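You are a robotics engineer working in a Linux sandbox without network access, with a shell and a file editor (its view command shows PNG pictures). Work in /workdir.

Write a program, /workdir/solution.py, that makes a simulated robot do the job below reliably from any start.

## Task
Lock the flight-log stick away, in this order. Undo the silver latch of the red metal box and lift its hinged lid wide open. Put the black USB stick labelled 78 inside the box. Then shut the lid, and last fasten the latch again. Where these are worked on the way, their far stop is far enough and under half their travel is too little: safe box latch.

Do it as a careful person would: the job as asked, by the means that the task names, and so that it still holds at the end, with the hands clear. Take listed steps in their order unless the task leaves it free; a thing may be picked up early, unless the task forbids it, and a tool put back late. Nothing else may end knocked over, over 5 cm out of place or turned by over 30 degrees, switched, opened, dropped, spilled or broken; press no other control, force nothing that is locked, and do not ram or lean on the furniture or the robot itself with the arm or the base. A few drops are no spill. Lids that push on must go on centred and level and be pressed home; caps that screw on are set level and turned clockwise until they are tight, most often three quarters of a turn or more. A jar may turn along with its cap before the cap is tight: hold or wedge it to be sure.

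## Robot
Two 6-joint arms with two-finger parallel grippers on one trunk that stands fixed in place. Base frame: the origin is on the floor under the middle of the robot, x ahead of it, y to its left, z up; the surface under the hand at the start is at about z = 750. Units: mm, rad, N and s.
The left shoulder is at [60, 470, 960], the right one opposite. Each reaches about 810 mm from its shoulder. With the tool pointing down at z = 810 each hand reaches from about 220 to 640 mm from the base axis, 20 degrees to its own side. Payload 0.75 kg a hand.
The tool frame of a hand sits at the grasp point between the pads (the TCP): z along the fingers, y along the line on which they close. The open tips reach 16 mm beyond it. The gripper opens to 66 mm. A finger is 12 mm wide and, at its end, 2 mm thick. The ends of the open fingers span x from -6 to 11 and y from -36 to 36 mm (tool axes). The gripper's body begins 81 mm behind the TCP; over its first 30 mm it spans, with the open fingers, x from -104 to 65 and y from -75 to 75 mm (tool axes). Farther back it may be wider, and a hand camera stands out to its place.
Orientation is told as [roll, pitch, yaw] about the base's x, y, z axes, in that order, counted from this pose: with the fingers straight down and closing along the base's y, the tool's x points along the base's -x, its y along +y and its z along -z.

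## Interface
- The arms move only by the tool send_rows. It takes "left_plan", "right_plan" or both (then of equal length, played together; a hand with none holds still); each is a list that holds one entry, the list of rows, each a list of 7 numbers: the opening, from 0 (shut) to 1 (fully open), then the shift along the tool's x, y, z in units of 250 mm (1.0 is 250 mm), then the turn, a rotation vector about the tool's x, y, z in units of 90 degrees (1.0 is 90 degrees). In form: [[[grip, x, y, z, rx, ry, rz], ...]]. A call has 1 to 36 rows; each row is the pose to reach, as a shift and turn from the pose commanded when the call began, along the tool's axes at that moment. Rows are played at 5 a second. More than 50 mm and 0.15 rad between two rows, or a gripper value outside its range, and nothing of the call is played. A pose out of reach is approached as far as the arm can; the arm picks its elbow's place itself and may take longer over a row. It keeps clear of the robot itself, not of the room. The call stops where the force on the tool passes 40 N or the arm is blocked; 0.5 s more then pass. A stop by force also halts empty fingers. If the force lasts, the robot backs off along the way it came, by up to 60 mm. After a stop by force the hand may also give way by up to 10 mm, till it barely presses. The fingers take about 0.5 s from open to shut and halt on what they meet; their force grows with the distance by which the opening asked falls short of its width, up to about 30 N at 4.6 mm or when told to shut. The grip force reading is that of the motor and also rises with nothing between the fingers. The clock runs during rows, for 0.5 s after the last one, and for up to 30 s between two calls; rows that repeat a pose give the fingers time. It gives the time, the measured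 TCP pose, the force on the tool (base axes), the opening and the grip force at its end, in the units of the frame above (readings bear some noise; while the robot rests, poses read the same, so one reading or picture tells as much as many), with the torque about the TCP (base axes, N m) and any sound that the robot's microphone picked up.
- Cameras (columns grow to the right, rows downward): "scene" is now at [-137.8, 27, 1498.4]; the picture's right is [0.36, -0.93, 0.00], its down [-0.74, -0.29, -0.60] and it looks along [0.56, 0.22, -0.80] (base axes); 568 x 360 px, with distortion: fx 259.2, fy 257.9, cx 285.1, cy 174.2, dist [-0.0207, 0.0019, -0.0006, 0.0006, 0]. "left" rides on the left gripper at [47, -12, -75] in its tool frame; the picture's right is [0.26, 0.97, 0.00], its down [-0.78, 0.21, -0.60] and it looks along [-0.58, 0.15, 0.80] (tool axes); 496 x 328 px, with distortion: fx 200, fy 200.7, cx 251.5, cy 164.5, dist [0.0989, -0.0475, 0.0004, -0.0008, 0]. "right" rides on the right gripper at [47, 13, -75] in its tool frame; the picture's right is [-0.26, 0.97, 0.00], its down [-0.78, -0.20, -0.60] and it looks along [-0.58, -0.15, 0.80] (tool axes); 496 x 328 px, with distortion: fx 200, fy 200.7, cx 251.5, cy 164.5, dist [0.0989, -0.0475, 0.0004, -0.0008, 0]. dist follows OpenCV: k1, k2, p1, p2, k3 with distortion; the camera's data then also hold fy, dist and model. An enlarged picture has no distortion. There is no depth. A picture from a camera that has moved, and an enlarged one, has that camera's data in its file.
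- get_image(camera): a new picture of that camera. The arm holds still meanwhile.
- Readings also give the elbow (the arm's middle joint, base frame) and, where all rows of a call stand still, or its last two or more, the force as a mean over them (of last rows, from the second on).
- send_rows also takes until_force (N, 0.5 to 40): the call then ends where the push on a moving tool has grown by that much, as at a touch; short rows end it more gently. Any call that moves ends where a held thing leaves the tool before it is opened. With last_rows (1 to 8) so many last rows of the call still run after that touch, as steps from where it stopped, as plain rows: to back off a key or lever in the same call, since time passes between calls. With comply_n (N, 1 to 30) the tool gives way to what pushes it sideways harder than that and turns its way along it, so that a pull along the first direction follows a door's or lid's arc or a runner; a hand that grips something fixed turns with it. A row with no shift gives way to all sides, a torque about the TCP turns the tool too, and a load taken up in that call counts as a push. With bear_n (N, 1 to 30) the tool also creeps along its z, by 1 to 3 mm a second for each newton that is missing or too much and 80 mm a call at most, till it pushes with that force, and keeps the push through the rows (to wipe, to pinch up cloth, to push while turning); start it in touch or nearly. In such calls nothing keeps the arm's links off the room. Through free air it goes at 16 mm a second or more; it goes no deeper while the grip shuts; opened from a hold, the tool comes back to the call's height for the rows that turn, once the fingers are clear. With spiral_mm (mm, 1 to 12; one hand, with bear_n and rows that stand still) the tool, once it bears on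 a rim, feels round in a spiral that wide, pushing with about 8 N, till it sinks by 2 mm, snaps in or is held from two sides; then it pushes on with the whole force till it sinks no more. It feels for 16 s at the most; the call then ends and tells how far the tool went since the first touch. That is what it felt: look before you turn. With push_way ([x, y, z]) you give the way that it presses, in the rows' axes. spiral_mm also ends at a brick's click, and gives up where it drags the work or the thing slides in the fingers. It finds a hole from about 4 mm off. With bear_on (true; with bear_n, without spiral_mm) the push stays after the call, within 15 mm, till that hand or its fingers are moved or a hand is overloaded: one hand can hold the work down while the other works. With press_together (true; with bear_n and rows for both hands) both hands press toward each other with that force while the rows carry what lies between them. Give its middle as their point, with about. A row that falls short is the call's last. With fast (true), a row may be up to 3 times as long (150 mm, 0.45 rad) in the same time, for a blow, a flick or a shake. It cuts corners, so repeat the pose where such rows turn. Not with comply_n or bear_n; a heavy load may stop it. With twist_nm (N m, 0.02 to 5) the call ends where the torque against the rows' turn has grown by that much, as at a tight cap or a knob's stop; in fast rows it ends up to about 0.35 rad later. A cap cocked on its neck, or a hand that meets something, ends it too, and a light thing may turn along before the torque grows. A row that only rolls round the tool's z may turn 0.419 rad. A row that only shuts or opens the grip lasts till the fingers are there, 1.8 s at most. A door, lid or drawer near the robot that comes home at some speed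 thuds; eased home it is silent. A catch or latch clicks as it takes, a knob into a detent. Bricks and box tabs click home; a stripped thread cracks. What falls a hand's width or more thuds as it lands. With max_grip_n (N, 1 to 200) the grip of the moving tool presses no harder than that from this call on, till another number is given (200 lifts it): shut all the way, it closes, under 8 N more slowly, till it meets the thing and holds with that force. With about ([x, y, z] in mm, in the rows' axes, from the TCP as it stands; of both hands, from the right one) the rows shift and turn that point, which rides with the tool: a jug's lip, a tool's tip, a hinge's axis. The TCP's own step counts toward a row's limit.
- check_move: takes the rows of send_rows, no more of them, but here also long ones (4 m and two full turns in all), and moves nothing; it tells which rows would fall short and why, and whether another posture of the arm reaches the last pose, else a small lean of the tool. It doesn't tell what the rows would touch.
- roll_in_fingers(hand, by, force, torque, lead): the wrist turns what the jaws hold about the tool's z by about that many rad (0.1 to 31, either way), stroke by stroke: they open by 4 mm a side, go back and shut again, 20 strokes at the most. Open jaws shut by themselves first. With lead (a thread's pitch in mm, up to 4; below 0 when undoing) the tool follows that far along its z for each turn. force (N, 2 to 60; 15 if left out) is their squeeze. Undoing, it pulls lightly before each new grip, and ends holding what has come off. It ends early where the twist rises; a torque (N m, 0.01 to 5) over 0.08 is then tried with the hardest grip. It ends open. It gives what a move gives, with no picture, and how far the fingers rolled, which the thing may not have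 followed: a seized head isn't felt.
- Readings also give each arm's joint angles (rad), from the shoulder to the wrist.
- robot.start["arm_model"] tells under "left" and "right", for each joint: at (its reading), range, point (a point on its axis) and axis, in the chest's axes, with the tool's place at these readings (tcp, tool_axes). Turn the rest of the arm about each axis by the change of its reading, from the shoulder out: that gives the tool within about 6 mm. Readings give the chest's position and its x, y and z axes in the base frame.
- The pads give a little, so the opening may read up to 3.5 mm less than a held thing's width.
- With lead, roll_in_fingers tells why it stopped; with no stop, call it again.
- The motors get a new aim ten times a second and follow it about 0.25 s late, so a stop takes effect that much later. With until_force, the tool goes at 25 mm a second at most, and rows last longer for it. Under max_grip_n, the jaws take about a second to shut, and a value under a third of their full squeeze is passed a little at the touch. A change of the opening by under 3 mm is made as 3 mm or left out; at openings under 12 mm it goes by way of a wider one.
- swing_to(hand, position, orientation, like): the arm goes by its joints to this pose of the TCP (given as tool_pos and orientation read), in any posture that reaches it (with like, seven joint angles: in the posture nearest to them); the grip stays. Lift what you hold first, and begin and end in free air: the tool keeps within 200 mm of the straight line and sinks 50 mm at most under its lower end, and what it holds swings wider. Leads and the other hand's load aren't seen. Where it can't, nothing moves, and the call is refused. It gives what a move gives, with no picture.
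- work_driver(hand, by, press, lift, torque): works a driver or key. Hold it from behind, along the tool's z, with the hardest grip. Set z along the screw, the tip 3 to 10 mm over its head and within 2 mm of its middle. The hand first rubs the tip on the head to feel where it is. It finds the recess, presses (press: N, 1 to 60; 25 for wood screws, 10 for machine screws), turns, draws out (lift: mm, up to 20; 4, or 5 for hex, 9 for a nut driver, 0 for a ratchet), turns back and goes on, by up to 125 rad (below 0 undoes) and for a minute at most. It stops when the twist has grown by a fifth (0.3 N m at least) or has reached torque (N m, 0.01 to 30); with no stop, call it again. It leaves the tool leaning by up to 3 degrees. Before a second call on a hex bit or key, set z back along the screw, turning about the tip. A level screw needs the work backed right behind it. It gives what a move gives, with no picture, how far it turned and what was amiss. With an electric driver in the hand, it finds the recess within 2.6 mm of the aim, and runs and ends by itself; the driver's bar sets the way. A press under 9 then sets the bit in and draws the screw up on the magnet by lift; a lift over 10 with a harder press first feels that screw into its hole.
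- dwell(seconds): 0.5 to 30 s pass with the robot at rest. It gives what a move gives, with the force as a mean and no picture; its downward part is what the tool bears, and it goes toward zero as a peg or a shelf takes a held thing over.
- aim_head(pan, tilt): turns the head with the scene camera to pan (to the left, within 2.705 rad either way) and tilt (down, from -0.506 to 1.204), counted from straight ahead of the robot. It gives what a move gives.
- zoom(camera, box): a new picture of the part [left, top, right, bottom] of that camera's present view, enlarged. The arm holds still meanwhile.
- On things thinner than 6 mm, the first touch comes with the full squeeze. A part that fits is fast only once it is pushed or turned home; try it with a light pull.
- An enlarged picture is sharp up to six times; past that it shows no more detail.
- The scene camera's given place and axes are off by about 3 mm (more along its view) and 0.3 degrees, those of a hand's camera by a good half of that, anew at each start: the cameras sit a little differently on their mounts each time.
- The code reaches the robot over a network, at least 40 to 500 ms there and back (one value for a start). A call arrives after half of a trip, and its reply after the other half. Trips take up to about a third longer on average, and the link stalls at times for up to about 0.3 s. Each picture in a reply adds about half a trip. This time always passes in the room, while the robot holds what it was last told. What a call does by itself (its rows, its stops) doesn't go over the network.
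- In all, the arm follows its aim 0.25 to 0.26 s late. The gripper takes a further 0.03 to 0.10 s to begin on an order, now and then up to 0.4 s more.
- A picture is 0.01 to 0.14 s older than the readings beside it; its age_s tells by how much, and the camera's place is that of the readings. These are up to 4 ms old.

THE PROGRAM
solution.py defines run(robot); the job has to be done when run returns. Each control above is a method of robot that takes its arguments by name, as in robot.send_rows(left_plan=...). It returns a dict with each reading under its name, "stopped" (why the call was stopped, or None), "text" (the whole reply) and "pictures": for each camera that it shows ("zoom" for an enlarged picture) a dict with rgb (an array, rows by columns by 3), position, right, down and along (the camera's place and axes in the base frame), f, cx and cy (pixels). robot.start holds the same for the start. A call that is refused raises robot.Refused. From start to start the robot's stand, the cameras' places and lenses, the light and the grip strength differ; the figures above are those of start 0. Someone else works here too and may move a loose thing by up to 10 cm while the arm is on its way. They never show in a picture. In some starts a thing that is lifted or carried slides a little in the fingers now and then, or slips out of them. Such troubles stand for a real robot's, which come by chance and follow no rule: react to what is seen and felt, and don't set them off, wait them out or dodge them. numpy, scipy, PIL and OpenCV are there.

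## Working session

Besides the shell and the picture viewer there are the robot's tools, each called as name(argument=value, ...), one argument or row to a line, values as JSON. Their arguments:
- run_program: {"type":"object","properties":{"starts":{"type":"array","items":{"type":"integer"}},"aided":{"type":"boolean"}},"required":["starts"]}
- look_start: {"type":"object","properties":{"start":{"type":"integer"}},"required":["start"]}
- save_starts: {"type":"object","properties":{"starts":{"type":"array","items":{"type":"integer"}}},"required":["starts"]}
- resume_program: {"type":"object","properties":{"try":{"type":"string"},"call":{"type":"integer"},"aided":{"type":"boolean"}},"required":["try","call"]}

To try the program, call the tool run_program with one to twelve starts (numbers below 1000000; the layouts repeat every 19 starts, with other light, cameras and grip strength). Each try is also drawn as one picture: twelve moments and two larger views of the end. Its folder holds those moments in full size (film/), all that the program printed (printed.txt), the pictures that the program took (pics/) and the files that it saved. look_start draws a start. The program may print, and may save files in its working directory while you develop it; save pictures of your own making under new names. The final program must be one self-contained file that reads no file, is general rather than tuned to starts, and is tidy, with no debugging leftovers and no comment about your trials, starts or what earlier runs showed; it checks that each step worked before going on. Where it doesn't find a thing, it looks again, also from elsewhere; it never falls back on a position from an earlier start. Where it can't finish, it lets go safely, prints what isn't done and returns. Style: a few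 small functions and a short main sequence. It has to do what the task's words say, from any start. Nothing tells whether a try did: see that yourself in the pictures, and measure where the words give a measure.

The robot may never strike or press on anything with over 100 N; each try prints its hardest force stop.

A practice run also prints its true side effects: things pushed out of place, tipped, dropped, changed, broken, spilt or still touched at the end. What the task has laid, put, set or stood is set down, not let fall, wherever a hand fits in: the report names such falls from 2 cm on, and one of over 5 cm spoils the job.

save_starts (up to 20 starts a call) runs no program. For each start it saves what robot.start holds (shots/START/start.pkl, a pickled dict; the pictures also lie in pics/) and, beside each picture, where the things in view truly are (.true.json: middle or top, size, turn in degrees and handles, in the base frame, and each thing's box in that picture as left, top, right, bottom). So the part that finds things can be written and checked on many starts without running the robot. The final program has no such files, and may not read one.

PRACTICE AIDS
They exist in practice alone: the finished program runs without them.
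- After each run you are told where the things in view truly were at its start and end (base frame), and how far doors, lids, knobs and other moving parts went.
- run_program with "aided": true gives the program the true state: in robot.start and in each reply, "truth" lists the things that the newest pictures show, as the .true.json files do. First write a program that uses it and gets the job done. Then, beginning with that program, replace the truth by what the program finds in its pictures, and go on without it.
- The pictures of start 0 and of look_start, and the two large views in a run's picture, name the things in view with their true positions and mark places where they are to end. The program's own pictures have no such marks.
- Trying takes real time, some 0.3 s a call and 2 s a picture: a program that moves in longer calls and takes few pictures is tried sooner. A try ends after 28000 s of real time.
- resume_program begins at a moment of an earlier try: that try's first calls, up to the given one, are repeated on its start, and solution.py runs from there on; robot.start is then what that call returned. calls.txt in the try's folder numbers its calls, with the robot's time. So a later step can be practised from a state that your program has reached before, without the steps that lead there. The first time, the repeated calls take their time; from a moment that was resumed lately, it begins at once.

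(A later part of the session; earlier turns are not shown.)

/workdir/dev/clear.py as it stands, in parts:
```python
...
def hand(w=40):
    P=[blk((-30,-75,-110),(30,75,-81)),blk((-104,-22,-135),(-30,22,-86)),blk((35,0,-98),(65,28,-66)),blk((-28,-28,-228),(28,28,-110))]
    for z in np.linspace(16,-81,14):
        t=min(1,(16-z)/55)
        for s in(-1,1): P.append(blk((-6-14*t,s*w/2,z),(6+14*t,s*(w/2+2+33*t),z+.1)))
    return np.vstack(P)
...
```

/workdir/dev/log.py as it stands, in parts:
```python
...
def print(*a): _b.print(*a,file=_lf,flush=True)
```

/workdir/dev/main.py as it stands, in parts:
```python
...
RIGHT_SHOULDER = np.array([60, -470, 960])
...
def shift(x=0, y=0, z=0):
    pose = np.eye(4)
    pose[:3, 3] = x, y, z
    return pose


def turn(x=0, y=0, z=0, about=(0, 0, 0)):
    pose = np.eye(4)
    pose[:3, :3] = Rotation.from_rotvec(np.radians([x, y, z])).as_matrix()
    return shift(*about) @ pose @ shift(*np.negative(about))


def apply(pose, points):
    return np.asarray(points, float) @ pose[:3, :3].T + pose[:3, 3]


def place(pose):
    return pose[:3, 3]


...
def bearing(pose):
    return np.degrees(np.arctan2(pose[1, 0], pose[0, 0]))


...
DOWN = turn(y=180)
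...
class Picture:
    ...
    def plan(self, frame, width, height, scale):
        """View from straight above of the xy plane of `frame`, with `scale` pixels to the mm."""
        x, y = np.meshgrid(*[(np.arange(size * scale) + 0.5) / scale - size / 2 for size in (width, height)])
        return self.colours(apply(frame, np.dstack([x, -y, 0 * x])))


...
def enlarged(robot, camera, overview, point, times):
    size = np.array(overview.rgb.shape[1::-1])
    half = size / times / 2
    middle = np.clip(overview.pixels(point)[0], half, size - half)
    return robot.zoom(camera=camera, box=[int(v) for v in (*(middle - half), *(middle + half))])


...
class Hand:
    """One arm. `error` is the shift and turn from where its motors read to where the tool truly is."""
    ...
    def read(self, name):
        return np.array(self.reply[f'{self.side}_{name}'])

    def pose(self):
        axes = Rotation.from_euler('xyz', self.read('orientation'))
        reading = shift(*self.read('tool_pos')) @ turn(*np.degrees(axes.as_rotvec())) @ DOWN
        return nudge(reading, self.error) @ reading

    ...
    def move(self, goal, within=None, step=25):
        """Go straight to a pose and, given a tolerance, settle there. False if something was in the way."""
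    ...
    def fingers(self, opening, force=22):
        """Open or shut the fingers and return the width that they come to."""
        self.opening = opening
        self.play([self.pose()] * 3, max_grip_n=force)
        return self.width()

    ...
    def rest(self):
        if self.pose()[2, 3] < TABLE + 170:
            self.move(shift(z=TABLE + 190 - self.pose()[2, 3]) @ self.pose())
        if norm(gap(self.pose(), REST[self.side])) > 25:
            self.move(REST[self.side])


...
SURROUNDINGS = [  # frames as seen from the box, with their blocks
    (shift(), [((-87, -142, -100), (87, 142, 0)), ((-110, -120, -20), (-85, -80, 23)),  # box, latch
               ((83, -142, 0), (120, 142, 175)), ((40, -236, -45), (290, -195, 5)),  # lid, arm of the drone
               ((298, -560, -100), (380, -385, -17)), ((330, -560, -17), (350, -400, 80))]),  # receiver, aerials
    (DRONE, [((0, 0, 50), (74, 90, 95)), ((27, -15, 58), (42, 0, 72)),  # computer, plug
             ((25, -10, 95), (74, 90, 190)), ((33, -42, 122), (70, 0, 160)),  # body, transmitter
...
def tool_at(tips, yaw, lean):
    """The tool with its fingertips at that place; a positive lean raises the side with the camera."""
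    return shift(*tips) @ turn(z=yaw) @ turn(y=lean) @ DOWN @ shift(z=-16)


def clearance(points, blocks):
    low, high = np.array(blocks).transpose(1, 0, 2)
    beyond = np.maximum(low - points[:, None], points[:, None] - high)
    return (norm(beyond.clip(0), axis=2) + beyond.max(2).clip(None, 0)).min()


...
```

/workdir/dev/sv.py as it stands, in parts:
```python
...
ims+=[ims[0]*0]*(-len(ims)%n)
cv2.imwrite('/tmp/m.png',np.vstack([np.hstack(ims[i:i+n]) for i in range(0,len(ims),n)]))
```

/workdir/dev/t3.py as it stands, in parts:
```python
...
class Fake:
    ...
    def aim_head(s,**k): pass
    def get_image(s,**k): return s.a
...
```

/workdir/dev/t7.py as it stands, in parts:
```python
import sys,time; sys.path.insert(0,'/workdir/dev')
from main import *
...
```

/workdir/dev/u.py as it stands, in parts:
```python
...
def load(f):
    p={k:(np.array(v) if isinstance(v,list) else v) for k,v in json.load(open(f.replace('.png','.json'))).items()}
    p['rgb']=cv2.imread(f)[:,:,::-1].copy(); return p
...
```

```bash
cd /workdir; cat > dev/s6.py <<'E'

def _main(robot):
    left,right=Hand(robot,'left'),Hand(robot,'right'); right.rest()
    robot.aim_head(pan=-0.3,tilt=0.9)
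    ov=Picture(robot.get_image(camera='scene'))
    at=np.array([190,-130,1000.]); x=place(ov.pose)-at; x/=norm(x); z=np.array([0.25,1,0.]); z-=x*(z@x); z/=norm(z)
    base=np.eye(4); base[:3,:4]=np.c_[x,np.cross(z,x),z,at]
    right.move(tool_at((280,-250,1000),-110,38))
    out=[]
    for k,(sp,op) in enumerate(((0,66),(0,32),(0,0),(-90,32))):
        right.move(base@turn(z=sp),within=3); right.fingers(op)
        pic=Picture(enlarged(robot,'scene',ov,apply(right.pose(),(0,0,-70)),3.6))
        out.append((right.pose(),pic.pose,pic.lens,pic.rgb))
    _pk.dump(out,open('hand.pkl','wb'))
E
cat dev/main.py dev/dbg.py dev/s6.py > solution.py
```

```text
(no output)
```

run_program(
  starts=[2],
  aided=true,
)

```text
start 2: the program ran to its end; ended at 25 s after 16 calls; force stops 0; side effects: none; picture: runs/019_start2/film.png
truly, at the start (base frame, mm): safe box latch middle [227.0, 80.0, 861.0], turned to 0.0 degrees (shut 0.0, open 90.0); safe box lid middle [318.0, 170.0, 853.0], turned to -0.0 degrees (shut 0.0, open 100.0); usb stick middle [544.0, -155.0, 758.0], turned -4.0 degrees; battery safe box middle [309.0, 170.0, 802.0], turned -90.0 degrees; propeller nut middle [359.0, -53.0, 907.0], turned -90.0 degrees; aisle side propeller middle [551.0, -540.0, 870.0], turned -90.0 degrees; aisle side small motor middle [557.0, -556.0, 857.0], turned to 0.0 degrees (shut 0.0, open 360.0); blue parts tray middle [495.0, 320.0, 759.0], turned -90.0 degrees; yellow parts tray middle [495.0, 180.0, 759.0], turned -90.0 degrees; aisle side heavy motor middle [359.0, -53.0, 860.0], turned to -0.0 degrees (shut 0.0, open 360.0)
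truly, at the end (base frame, mm): safe box latch middle [227.0, 80.0, 861.0], turned to 0.0 degrees (shut 0.0, open 90.0); safe box lid middle [318.0, 170.0, 853.0], turned to -0.0 degrees (shut 0.0, open 100.0); usb stick middle [544.0, -155.0, 758.0], turned -4.0 degrees; propeller nut middle [359.0, -53.0, 907.0], turned -90.0 degrees; aisle side heavy motor middle [359.0, -53.0, 860.0], turned to -0.0 degrees (shut 0.0, open 360.0); battery safe box middle [309.0, 170.0, 802.0], turned -90.0 degrees; blue parts tray middle [495.0, 320.0, 759.0], turned -90.0 degrees; yellow parts tray middle [495.0, 180.0, 759.0], turned -90.0 degrees
truly, parts that move: safe box latch turns from 0 (shut) to 90 (open) degrees: 0 at the start, 0 to 0 on the way, 0 at the end; safe box lid turns from 0 (shut) to 100 (open) degrees: -0 at the start, -0 to -0 on the way, -0 at the end; aisle side small motor turns from 0 (shut) to 360 (open) degrees: 0 at the start, 0 to 0 on the way, 0 at the end; aisle side heavy motor turns from 0 (shut) to 360 (open) degrees: -0 at the start, -0 to -0 on the way, -0 at the end; outer whip aerial turns from 0 (shut) to 75 (open) degrees: -0 at the start, -0 to -0 on the way, -0 at the end; inner whip aerial turns from 0 (shut) to 75 (open) degrees: -0 at the start, -0 to -0 on the way, -0 at the end
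```

```bash
cd /workdir; cat > dev/t8.py <<'E'
import sys,pickle; sys.path.insert(0,'/workdir/dev')
from main import *
out=pickle.load(open('runs/019_start2/hand.pkl','rb')); ims=[]
for k,(T,cam,lens,rgb) in enumerate(out):
    p=Picture.__new__(Picture); p.pose,p.lens,p.rgb=cam,lens,rgb
    F=T@shift(z=-90)@(turn(y=90) if k<3 else turn(x=90)@turn(z=90))
    im=(255*(p.plan(F,260,240,2.8)/255)**0.55).astype(np.uint8)
    for a in range(-120,121,20):
        c=int((a+130)*2.8); r=int((120-a)*2.8)
        q=apply(inv(T)@F,(a,a,0)).round().astype(int)
        for b in range(-120,121,20): cv2.circle(im,(c,int((120-b)*2.8)),1,(0,255,255),-1)
        cv2.putText(im,str(q[2]),(c-12,12),0,.35,(0,0,255)); cv2.putText(im,str(q[1] if k<3 else q[0]),(0,r+4),0,.35,(0,0,255))
    ims.append(im)
cv2.imwrite('/tmp/m.png',np.vstack([np.hstack(ims[:2]),np.hstack(ims[2:])])[...,::-1])
E
python3 dev/t8.py
```

```text
(no output)
```

View /tmp/m.png

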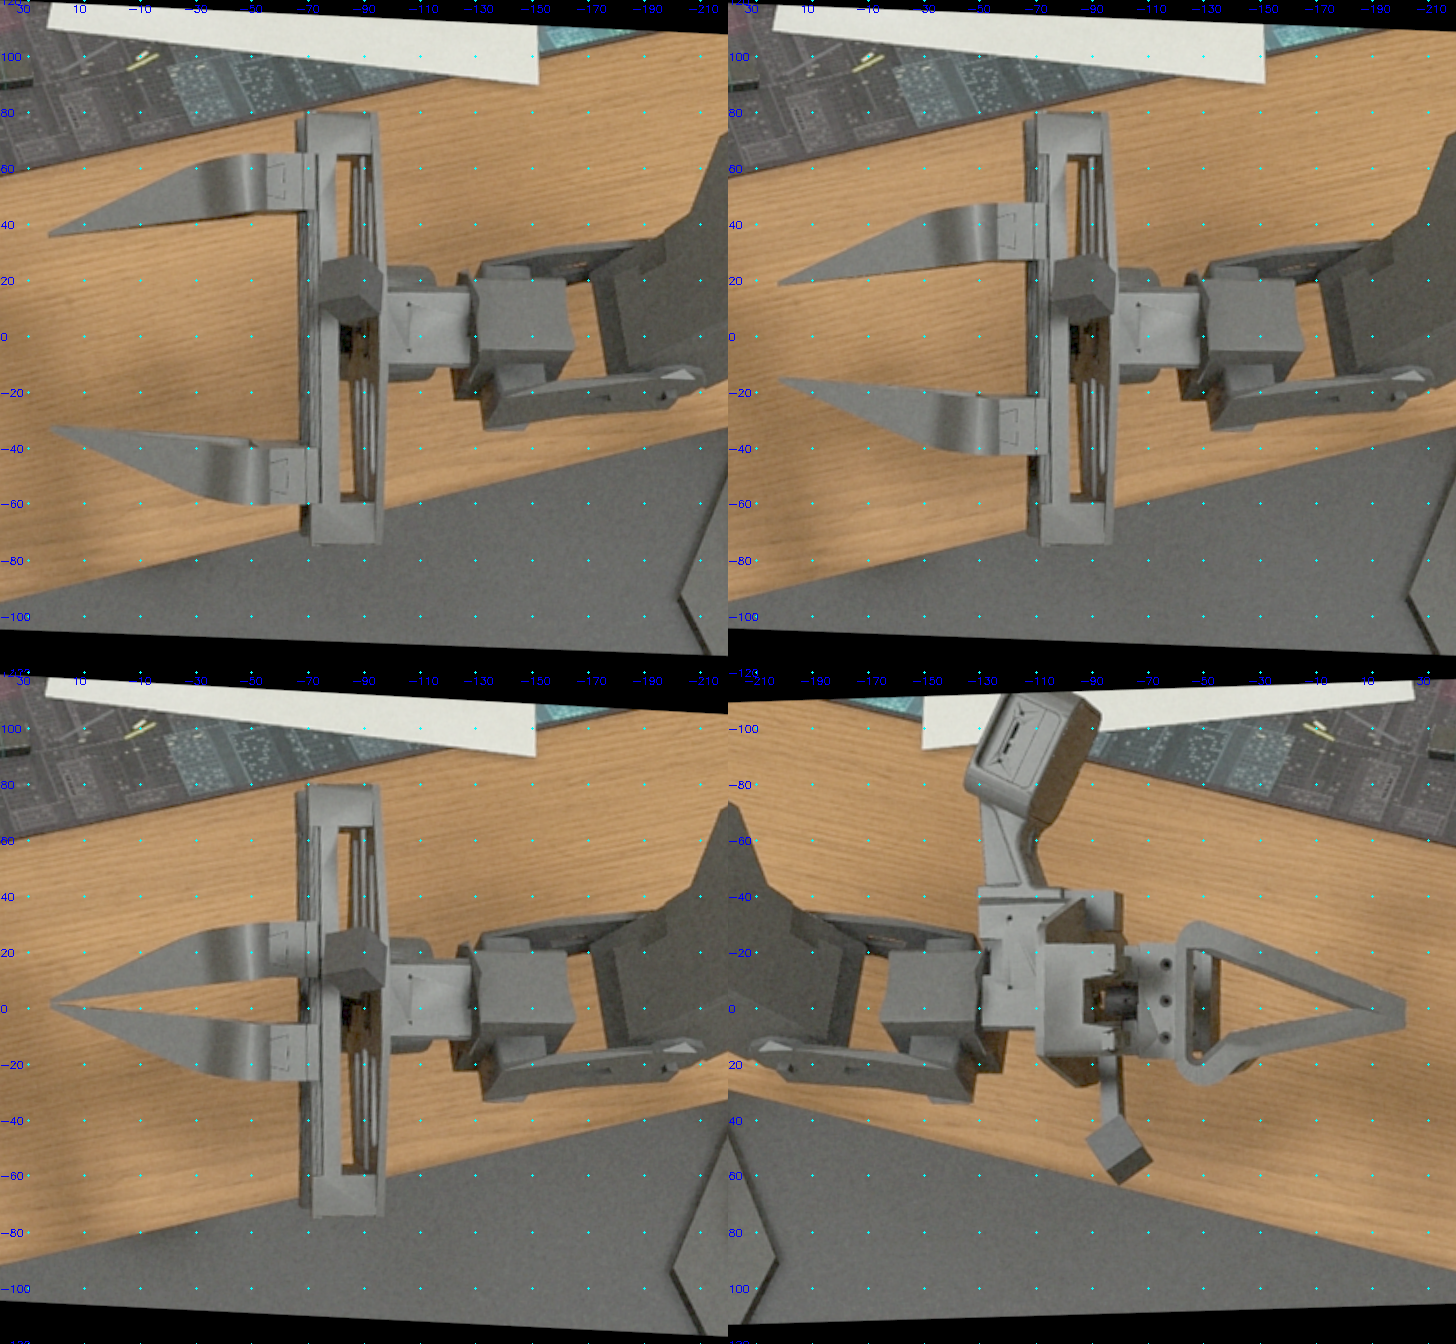

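```bash
cd /workdir
cat > dev/t9.py <<'E'
import sys,time; sys.path.insert(0,'/workdir/dev')
from main import *
def hand(o):
    B=[((-6-.32*d,-o/2-2-.36*d,16-d),(6+.32*d,o/2+2+.36*d,16-d)) for d in range(0,73,12)]
    B+=[((-22,-76,-102),(22,76,-81)),((-108,-22,-135),(0,22,-92)),((20,3,-95),(53,26,-72)),((53,3,-90),(65,26,-84)),((-35,-35,-240),(35,35,-135))]
    return [np.unique(list(itertools.product(*np.linspace(l,h,5).T)),axis=0) for l,h in B]
H=hand(44); HP=np.vstack(H); names=['f%d'%i for i in range(7)]+['rails','d405','cam','camtop','wrist']
def tool2(tips,yaw,lean,roll): return shift(*tips)@turn(z=yaw)@turn(x=roll)@turn(y=lean)@DOWN@shift(z=-16)
BACK=(0,15,30,55,85,115)
def room(pose,desk,detail=False):
    wrist = apply(pose, (0, 0, -200)) - RIGHT_SHOULDER
    if np.degrees(np.arctan2(wrist[1], wrist[0])) - bearing(pose @ DOWN) > 170 or norm(wrist)>590: return -99
    points = np.vstack([apply(pose @ shift(z=-back), HP) for back in BACK])
    if not detail: return min(99, *(clearance(apply(inv(desk @ frame), points), blocks) for frame, blocks in SURROUNDINGS))
    out=[]
    for frame,blocks in SURROUNDINGS:
        for b in blocks:
            for i,n in enumerate(names):
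                c=min((clearance(apply(inv(desk@frame)@pose@shift(z=-k),H[i]),[b]),k) for k in BACK)
                if c[0]<8: out.append((round(c[0]),c[1],n,b[0]))
    return sorted(out)[:3]
def best(st,desk,al,roll,lean):
    return max(((room(p,desk),bearing(st)+sk,p) for sk in range(-36,37,6) for p in [tool2(apply(st,(al+.2*abs(sk),0,-5)),bearing(st)+sk-180,lean,roll)]),key=lambda b:b[0])
if __name__=='__main__':
    desk=shift(370,170,850)
    for d,a in (((39,63),87),((50,50),87),((59,23),101),((62,60),87),((70,10),88),((70,50),88)):
        st=shift(594+d[0],-161+d[1],762)@turn(z=a)
        for roll in (0,8,14):
          for lean in (38,):
            r,h,p=best(st,desk,-26,roll,lean); print(d,roll,lean,'room %.0f head %d'%(r,h),room(p,desk,True))
E
python3 dev/t9.py
```

```text
(39, 63) 0 38 room -5 head 51 [(-5, 115, 'camtop', (-15, -7, -5)), (-4, 115, 'cam', (-15, -7, -5)), (-2, 15, 'cam', (33, -42, 122))]
(39, 63) 8 38 room 0 head 51 [(0, 85, 'wrist', (-43, -28, 205))]
(39, 63) 14 38 room 9 head 51 []
(50, 50) 0 38 room -9 head 51 [(-9, 0, 'camtop', (33, -42, 122)), (-7, 15, 'cam', (-15, -7, -5)), (-7, 85, 'camtop', (-15, -7, -5))]
(50, 50) 8 38 room -2 head 51 [(-2, 0, 'camtop', (33, -42, 122)), (-1, 15, 'cam', (33, -42, 122)), (1, 15, 'cam', (-15, -7, -5))]
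(50, 50) 14 38 room 6 head 57 [(6, 115, 'wrist', (-43, -28, 205)), (7, 0, 'cam', (33, -42, 122)), (7, 0, 'camtop', (33, -42, 122))]
(59, 23) 0 38 room -13 head 65 [(-13, 0, 'rails', (298, -560, -100)), (-10, 0, 'f6', (298, -560, -100)), (-6, 15, 'f5', (298, -560, -100))]
(59, 23) 8 38 room -7 head 65 [(-7, 30, 'camtop', (-15, -7, -5)), (-6, 0, 'camtop', (33, -42, 122)), (-4, 0, 'f6', (298, -560, -100))]
(59, 23) 14 38 room -7 head 71 [(-7, 15, 'camtop', (-15, -7, -5)), (-6, 0, 'f6', (298, -560, -100)), (-5, 0, 'f5', (298, -560, -100))]
(62, 60) 0 38 room -17 head 51 [(-17, 15, 'camtop', (33, -42, 122)), (-11, 30, 'cam', (33, -42, 122)), (-10, 115, 'wrist', (-43, -28, 205))]
(62, 60) 8 38 room -8 head 57 [(-8, 85, 'wrist', (-43, -28, 205)), (-7, 15, 'cam', (33, -42, 122)), (-7, 15, 'camtop', (33, -42, 122))]
(62, 60) 14 38 room -1 head 51 [(-1, 55, 'f6', (-15, -7, -5)), (0, 0, 'f4', (27, -15, 58)), (1, 85, 'wrist', (-43, -28, 205))]
(70, 10) 0 38 room -10 head 52 [(-10, 0, 'f6', (298, -560, -100)), (-9, 15, 'f5', (298, -560, -100)), (-8, 0, 'rails', (298, -560, -100))]
(70, 10) 8 38 room -4 head 52 [(-4, 0, 'f6', (298, -560, -100)), (-4, 15, 'camtop', (-15, -7, -5)), (-3, 0, 'f5', (298, -560, -100))]
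(70, 10) 14 38 room -4 head 58 [(-4, 0, 'f5', (298, -560, -100)), (-3, 0, 'camtop', (-15, -7, -5)), (-3, 0, 'f3', (298, -560, -100))]
(70, 50) 0 38 room -16 head 52 [(-16, 15, 'camtop', (33, -42, 122)), (-9, 30, 'cam', (33, -42, 122)), (-8, 0, 'rails', (298, -560, -100))]
(70, 50) 8 38 room -15 head 52 [(-15, 15, 'camtop', (33, -42, 122)), (-10, 15, 'cam', (33, -42, 122)), (-10, 115, 'wrist', (-43, -28, 205))]
(70, 50) 14 38 room -6 head 52 [(-6, 85, 'wrist', (-43, -28, 205)), (-4, 0, 'camtop', (33, -42, 122)), (-4, 15, 'cam', (33, -42, 122))]
```

```bash
cd /workdir; python3 - <<'E'
import pickle,glob
seen={}
for r in ('017_start7','013_start0','015_start0'):
    L=pickle.load(open('runs/%s/log.pkl'%r,'rb'))
    for n,kw,rep in L:
        for t in rep.get('truth',[]):
            if any(k in t['name'] for k in ('receiver','aerial','drone','phone','mat')) and (r,t['name']) not in seen and r!='017_start7':
                seen[r,t['name']]=1
                if r=='013_start0' or ('013_start0',t['name']) not in seen: print({k:v for k,v in t.items() if k not in('box','boxes')})
E
ls runs/013_start0/pics | grep png | tr '\n' ' '
```

```text
{'name': 'video receiver', 'centre': [688.0, -278.0, 793.0], 'size': [141.0, 79.0, 15.0], 'yaw': -89.0, 'tilt': 73, 'foot_top_z': [753.0, 833.0]}
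{'name': 'outer whip aerial', 'centre': [711.0, -242.0, 877.0], 'handles': [[717.0, -243.0, 900.0]], 'moves': 'turns', 'axis': [0.01, -1.0, 0.0], 'pivot': [701.0, -241.0, 837.0], 'now': -0.0, 'shut_open': [0.0, 75.0]}
{'name': 'inner whip aerial', 'centre': [712.0, -319.0, 875.0], 'handles': [[718.0, -320.0, 899.0]], 'moves': 'turns', 'axis': [0.01, -1.0, 0.0], 'pivot': [702.0, -318.0, 837.0], 'now': -0.0, 'shut_open': [0.0, 75.0]}
{'name': 'phone', 'centre': [680.0, -426.0, 828.0], 'size': [72.0, 152.0, 8.0], 'yaw': -93.0, 'tilt': 77, 'foot_top_z': [753.0, 904.0]}
{'name': 'heavy drone', 'centre': [770.0, -25.0, 952.0], 'size': [767.0, 766.0, 404.0], 'yaw': -90.0, 'tilt': 0, 'foot_top_z': [750.0, 1154.0]}
{'name': 'desk mat', 'centre': [734.0, -478.0, 751.0], 'size': [900.0, 400.0, 3.0], 'yaw': -88.0, 'tilt': 0, 'foot_top_z': [750.0, 753.0]}
{'name': 'receiver band button', 'centre': [681.0, -340.0, 798.0], 'handles': [[680.0, -340.0, 798.0]], 'moves': 'slides', 'axis': [0.96, 0.01, -0.29], 'now': -0.0, 'shut_open': [0.0, 1.0]}
{'name': 'drone power plug', 'centre': [761.0, 179.0, 872.0], 'size': [25.0, 11.0, 53.0], 'yaw': -90.0, 'tilt': 0, 'foot_top_z': [846.0, 898.0]}
{'name': 'receiver search button', 'centre': [686.0, -340.0, 811.0], 'handles': [[684.0, -340.0, 812.0]], 'moves': 'slides', 'axis': [0.96, 0.01, -0.29], 'now': -0.0, 'shut_open': [0.0, 1.0]}
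{'name': 'receiver power button', 'centre': [690.0, -340.0, 825.0], 'handles': [[688.0, -340.0, 825.0]], 'moves': 'slides', 'axis': [0.96, 0.01, -0.29], 'now': -0.0, 'shut_open': [0.0, 1.0]}
{'name': 'receiver channel button', 'centre': [677.0, -340.0, 784.0], 'handles': [[676.0, -340.0, 785.0]], 'moves': 'slides', 'axis': [0.96, 0.01, -0.29], 'now': -0.0, 'shut_open': [0.0, 1.0]}
{'name': 'receiver record button', 'centre': [673.0, -340.0, 771.0], 'handles': [[672.0, -340.0, 771.0]], 'moves': 'slides', 'axis': [0.96, 0.01, -0.29], 'now': -0.0, 'shut_open': [0.0, 1.0]}
000_left.png 000_right.png 000_scene.png 003_scene.png 004_zoom.png 006_scene.png 007_zoom.png 013_right.png 014_zoom.png 018_right.png 019_zoom.png 021_right.png 022_zoom.png 
```

```bash
cd /workdir; python3 - <<'E'
s=open('dev/t9.py').read()
s=s.replace("H=hand(44)","""SURROUNDINGS[0]=(SURROUNDINGS[0][0],SURROUNDINGS[0][1][:4])
SURROUNDINGS.append((shift(318,-448,-57)@turn(y=17),[((-8,-71,-40),(8,71,40)),((-10,-190,-40),(8,44,130))]))
H=hand(44)""")
open('dev/t9.py','w').write(s)
E
python3 dev/t9.py
cat > dev/t10.py <<'E'
from t9 import *
from multiprocessing import Pool
def cell(a):
    dx,dy,yaw=a; desk=shift(370,170,850); st=shift(594+dx,-161+dy,762)@turn(z=yaw)
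    return ' '.join('%3d'%best(st,desk,al,roll,38)[0] for al,roll in ((-13,0),(-26,0),(-26,14),(-26,20)))
for yaw in (76,88,100):
  print('yaw',yaw)
  with Pool(8) as P:
    for dy in range(90,-31,-20):
        A=[(dx,dy,yaw) for dx in range(10,91,20)]; R=P.map(cell,A)
        print('%4d'%dy,' | '.join(r if 45<np.hypot(*a[:2])<105 else ' '*15 for a,r in zip(A,R)))
E
cd dev; nproc; OMP_NUM_THREADS=1 python3 t10.py
```

```text
(39, 63) 0 38 room -5 head 51 [(-5, 115, 'camtop', (-15, -7, -5)), (-4, 115, 'cam', (-15, -7, -5)), (-2, 15, 'cam', (33, -42, 122))]
(39, 63) 8 38 room 0 head 51 [(0, 85, 'wrist', (-43, -28, 205))]
(39, 63) 14 38 room 9 head 51 []
(50, 50) 0 38 room -9 head 51 [(-9, 0, 'camtop', (33, -42, 122)), (-7, 15, 'cam', (-15, -7, -5)), (-7, 85, 'camtop', (-15, -7, -5))]
(50, 50) 8 38 room -2 head 51 [(-2, 0, 'camtop', (33, -42, 122)), (-1, 15, 'cam', (33, -42, 122)), (1, 15, 'cam', (-15, -7, -5))]
(50, 50) 14 38 room 6 head 57 [(6, 115, 'wrist', (-43, -28, 205)), (7, 0, 'cam', (33, -42, 122)), (7, 0, 'camtop', (33, -42, 122))]
(59, 23) 0 38 room -8 head 65 [(-8, 0, 'rails', (-10, -190, -40)), (-5, 0, 'camtop', (33, -42, 122)), (-5, 0, 'rails', (-8, -71, -40))]
(59, 23) 8 38 room -6 head 71 [(-6, 0, 'rails', (-10, -190, -40)), (-6, 15, 'camtop', (-15, -7, -5)), (-5, 0, 'camtop', (33, -42, 122))]
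(59, 23) 14 38 room -6 head 77 [(-6, 0, 'rails', (-10, -190, -40)), (-5, 15, 'camtop', (-15, -7, -5)), (-2, 0, 'camtop', (33, -42, 122))]
(62, 60) 0 38 room -17 head 51 [(-17, 15, 'camtop', (33, -42, 122)), (-11, 30, 'cam', (33, -42, 122)), (-10, 115, 'wrist', (-43, -28, 205))]
(62, 60) 8 38 room -8 head 57 [(-8, 85, 'wrist', (-43, -28, 205)), (-7, 15, 'cam', (33, -42, 122)), (-7, 15, 'camtop', (33, -42, 122))]
(62, 60) 14 38 room -1 head 51 [(-1, 55, 'f6', (-15, -7, -5)), (0, 0, 'f4', (27, -15, 58)), (1, 85, 'wrist', (-43, -28, 205))]
(70, 10) 0 38 room -3 head 52 [(-3, 0, 'rails', (-10, -190, -40)), (-1, 0, 'f2', (-8, -71, -40)), (-1, 0, 'f3', (-8, -71, -40))]
(70, 10) 8 38 room -3 head 58 [(-3, 15, 'camtop', (-15, -7, -5)), (-2, 0, 'f2', (-8, -71, -40)), (0, 0, 'f3', (-8, -71, -40))]
(70, 10) 14 38 room -2 head 64 [(-2, 0, 'camtop', (-15, -7, -5)), (-1, 0, 'f2', (-8, -71, -40)), (0, 0, 'f3', (-8, -71, -40))]
(70, 50) 0 38 room -16 head 52 [(-16, 15, 'camtop', (33, -42, 122)), (-9, 30, 'cam', (33, -42, 122)), (-8, 85, 'wrist', (-43, -28, 205))]
(70, 50) 8 38 room -15 head 52 [(-15, 15, 'camtop', (33, -42, 122)), (-10, 15, 'cam', (33, -42, 122)), (-10, 115, 'wrist', (-43, -28, 205))]
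(70, 50) 14 38 room -6 head 52 [(-6, 85, 'wrist', (-43, -28, 205)), (-4, 0, 'camtop', (33, -42, 122)), (-4, 15, 'cam', (33, -42, 122))]
2
yaw 76
  90  -6   2   9  15 |  -8  -6   0   6 | -15 -15  -6  -3 |                 |                
  70   7  15  20  21 |  -3   5  13  11 | -11  -4   4   1 | -21 -14  -2  -3 |                
  50  17  19  36  34 |   6   6  26  23 |  -5  -6  15  13 | -16 -14   2   4 | -19 -14  -8  -5
  30                 |                 |  -6  -3   4  15 | -11  -6  -5   0 | -10  -5  -8  -8
  10                 |                 |  -1   7  10  16 |  -5   3   0   1 |  -7  -7  -6  -5
 -10                 |                 |  10  11  13  15 |   0  -3  -1  -1 |  -7  -7  -7  -6
 -30                 |                 |   7  10  13  14 |  -7  -6  -5  -4 |  -8  -8  -7  -7
yaw 88
  90  -8  -1   7  13 | -19  -8  -1   2 | -19 -19  -6  -5 |                 |                
  70   2   8  18  17 |  -8  -1  10   8 | -14  -9  -1  -1 | -23 -17  -6  -5 |                
  50  12   9  32  31 |   0  -5  18  19 | -10  -8   6  10 | -16 -15  -6   0 | -99 -99 -16  -7
  30                 |                 |  -7  -6   0  10 | -13  -8  -7  -4 | -12  -8  -8  -8
  10                 |                 |  -2   4   6  11 |  -6  -2  -1  -1 |  -7  -8  -6  -6
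 -10                 |                 |   8   6   8  10 |  -4  -7  -4  -2 |  -8  -8  -7  -7
 -30                 |                 |   3   4   7   8 |  -7  -7  -6  -5 |  -8  -8  -8  -7
yaw 100
  90 -10  -8   3  11 | -22 -12  -6  -2 | -99 -99 -14 -11 |                 |                
  70  -6  -2   9   9 |  -8  -6   2   0 | -15 -15  -6  -3 | -99 -99 -12  -7 |                
  50  -3  -3  20  20 |  -6  -7  11  10 | -15 -14   1   6 | -99 -99 -11  -1 | -99 -99 -17 -13
  30                 |                 |  -9  -6  -5   5 | -15  -8  -8  -6 | -99 -99 -12  -8
  10                 |                 |  -4  -2   1   7 |  -8  -8  -3  -3 | -99 -99  -8  -7
 -10                 |                 |   0  -2   3   4 |  -8  -8  -7  -5 | -99 -99  -8  -8
 -30                 |                 |   0  -2   1   3 |  -8  -8  -8  -7 |  -8  -8  -8  -8
```

```bash
cd /workdir/dev; cat > t11.py <<'E'
import t9
from t9 import *
from multiprocessing import Pool
t9.H=hand(66); t9.HP=np.vstack(t9.H)
def side_ways(st,lean=38,roll=0):
    for sk in range(-54,37,6):
        for f in (1,):
            tip=apply(st,(-19,-f*(14+0.15*abs(sk)),-5))
            yield tool2(tip,bearing(st)+sk-180,lean,roll)@shift(y=-f*33),bearing(st)+sk
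def bs(st,desk,lean=38): return max(((room(p,desk),h,p) for p,h in side_ways(st,lean)),key=lambda b:b[0])
def cell(a):
    dx,dy,yaw=a; desk=shift(370,170,850); st=shift(594+dx,-161+dy,762)@turn(z=yaw)
    return ' '.join('%3d/%2d'%bs(st,desk,l)[:2] for l in (38,41))+'  '
if __name__=='__main__':
  desk=shift(370,170,850)
  for d,a in (((39,63),87),((50,50),87),((59,23),101),((62,60),87),((70,10),88),((70,50),88)):
    st=shift(594+d[0],-161+d[1],762)@turn(z=a); r,h,p=bs(st,desk); print(d,'room %.0f head %d'%(r,h),room(p,desk,True))
  for yaw in (88,):
    print('yaw',yaw)
    with Pool(2) as P:
      for dy in range(90,-31,-20):
        A=[(dx,dy,yaw) for dx in range(10,91,20)]; R=P.map(cell,A)
        print('%4d'%dy,' | '.join(r if 45<np.hypot(*a[:2])<105 else ' '*15 for a,r in zip(A,R)))
E
OMP_NUM_THREADS=1 python3 t11.py
```

```text
(39, 63) room -7 head 63 [(-7, 85, 'wrist', (-43, -28, 205)), (-5, 115, 'cam', (-15, -7, -5)), (-1, 115, 'camtop', (-15, -7, -5))]
(50, 50) room -5 head 57 [(-5, 55, 'cam', (-15, -7, -5)), (-5, 85, 'wrist', (-43, -28, 205)), (-4, 15, 'camtop', (33, -42, 122))]
(59, 23) room -9 head 65 [(-9, 0, 'camtop', (33, -42, 122)), (-7, 15, 'camtop', (-15, -7, -5)), (-6, 15, 'cam', (-15, -7, -5))]
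(62, 60) room -13 head 69 [(-13, 30, 'camtop', (33, -42, 122)), (-12, 15, 'cam', (33, -42, 122)), (-9, 115, 'wrist', (-43, -28, 205))]
(70, 10) room -4 head 64 [(-4, 0, 'camtop', (33, -42, 122)), (-3, 0, 'f4', (-8, -71, -40)), (-3, 0, 'f5', (-8, -71, -40))]
(70, 50) room -16 head 52 [(-16, 115, 'wrist', (-43, -28, 205)), (-15, 15, 'camtop', (33, -42, 122)), (-15, 30, 'cam', (33, -42, 122))]
yaw 88
  90 -10/82   1/64   |  -7/82  -3/64   | -18/46  -9/64   |                 |                
  70   2/52  13/64   |  -6/46   3/52   |  -7/76  -2/52   | -20/52  -9/52   |                
  50  13/46  24/52   |   3/46  15/46   |  -5/58   2/40   | -15/52 -10/40   | -99/34 -16/46  
  30                 |                 |  -6/82  -4/82   |  -9/70  -7/58   | -15/58 -10/64  
  10                 |                 |   0/76   3/70   |  -4/64  -2/58   |  -7/46  -7/40  
 -10                 |                 |   9/58  10/46   |  -3/40  -2/40   |  -7/40  -7/40  
 -30                 |                 |   5/70   6/70   |  -7/34  -7/52   |  -8/34  -7/34  
```

```bash
cd /workdir/dev; cat > t12.py <<'E'
import t9
from t9 import *
from multiprocessing import Pool
t9.BACK=(0,12,25,45,65,85)
HS={o:hand(o) for o in (36,44,66)}
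def rm(p,desk,o,d=False): t9.H=HS[o]; t9.HP=np.vstack(t9.H); return room(p,desk,d)
def ways(st,kind,lean=42):
    for sk in range(-48,37,6):
        y=bearing(st)+sk-180
        if kind=='firm' and abs(sk)<40: yield tool2(apply(st,(-13+.2*abs(sk),0,-5)),y,lean,0),44
        if kind=='side': yield tool2(apply(st,(-19,-(14+0.15*abs(sk)),-5)),y,lean,0)@shift(y=-33),66
        if kind=='roll' and abs(sk)<26: yield tool2(apply(st,(-20+.18*abs(sk),0,-2)),y,lean,14),36
        if kind=='roll20' and abs(sk)<14: yield tool2(apply(st,(-20+.18*abs(sk),0,-1)),y,lean,20),36
def bs(st,desk,k): return max(((rm(p,desk,o),bearing(p@DOWN)+180,p,o) for p,o in ways(st,k)),key=lambda b:b[0])
K=('firm','side','roll','roll20')
def cell(a):
    dx,dy,yaw=a; desk=shift(370,170,850); st=shift(594+dx,-161+dy,762)@turn(z=yaw)
    return ' '.join('%3d'%bs(st,desk,k)[0] for k in K)
if __name__=='__main__':
  desk=shift(370,170,850)
  for d,a in (((39,63),87),((50,50),87),((59,23),101),((62,60),87),((70,10),88)):
   for k in K[1:3]:
    st=shift(594+d[0],-161+d[1],762)@turn(z=a); r,h,p,o=bs(st,desk,k); print(d,k,'room %.0f head %d'%(r,h),rm(p,desk,o,True))
  for yaw in (88,):
    print('yaw',yaw)
    with Pool(2) as P:
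      for dy in range(90,-31,-20):
        A=[(dx,dy,yaw) for dx in range(10,91,20)]; R=P.map(cell,A)
        print('%4d'%dy,' | '.join(r if 45<np.hypot(*a[:2])<105 else ' '*15 for a,r in zip(A,R)))
E
OMP_NUM_THREADS=1 python3 t12.py
```

```text
(39, 63) side room 4 head 51 [(4, 0, 'f4', (27, -15, 58)), (8, 12, 'f3', (27, -15, 58))]
(39, 63) roll room 5 head 75 [(5, 0, 'f3', (27, -15, 58))]
(50, 50) side room 2 head 45 [(2, 0, 'cam', (33, -42, 122)), (2, 12, 'camtop', (33, -42, 122)), (6, 85, 'cam', (-15, -7, -5))]
(50, 50) roll room 5 head 75 [(5, 0, 'cam', (33, -42, 122)), (5, 0, 'camtop', (33, -42, 122)), (6, 0, 'cam', (-15, -7, -5))]
(59, 23) side room -6 head 71 [(-6, 12, 'camtop', (-15, -7, -5)), (-5, 0, 'camtop', (33, -42, 122)), (-5, 0, 'rails', (-10, -190, -40))]
(59, 23) roll room -6 head 89 [(-6, 0, 'rails', (-10, -190, -40)), (-5, 0, 'camtop', (-15, -7, -5)), (2, 0, 'camtop', (33, -42, 122))]
(62, 60) side room -4 head 45 [(-4, 0, 'f5', (27, -15, 58)), (-1, 0, 'cam', (25, -10, 95)), (-1, 0, 'camtop', (25, -10, 95))]
(62, 60) roll room -0 head 75 [(0, 0, 'f4', (27, -15, 58)), (0, 12, 'cam', (-15, -7, -5)), (0, 12, 'cam', (33, -42, 122))]
(70, 10) side room -3 head 58 [(-3, 12, 'camtop', (-15, -7, -5)), (-2, 0, 'f3', (-8, -71, -40)), (-1, 0, 'f4', (-8, -71, -40))]
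(70, 10) roll room -0 head 76 [(0, 0, 'camtop', (-15, -7, -5)), (4, 0, 'f3', (-8, -71, -40)), (5, 0, 'f2', (-8, -71, -40))]
yaw 88
  90   3   2   7   4 |   0  -1  -4  -6 |  -6  -6  -6  -8 |                 |                
  70  18  17  14   5 |   5   4   4  -1 |  -1   2  -4  -2 | -13  -6  -6  -8 |                
  50  19  24  25  16 |   1  15  18  10 |  -9   2   4   3 | -15 -10  -8  -6 | -17 -16 -16 -16
  30                 |                 |  -6  -4  -2   3 |  -7  -7  -6  -6 |  -8 -10  -8  -8
  10                 |                 |   2   5   7  12 |  -1  -2   0  -1 |  -8  -7  -7  -8
 -10                 |                 |  11  10  12  11 |  -3  -2  -3  -4 |  -8  -7  -8  -8
 -30                 |                 |   4   6   9   8 |  -7  -7  -6  -7 |  -8  -8  -8  -8
```

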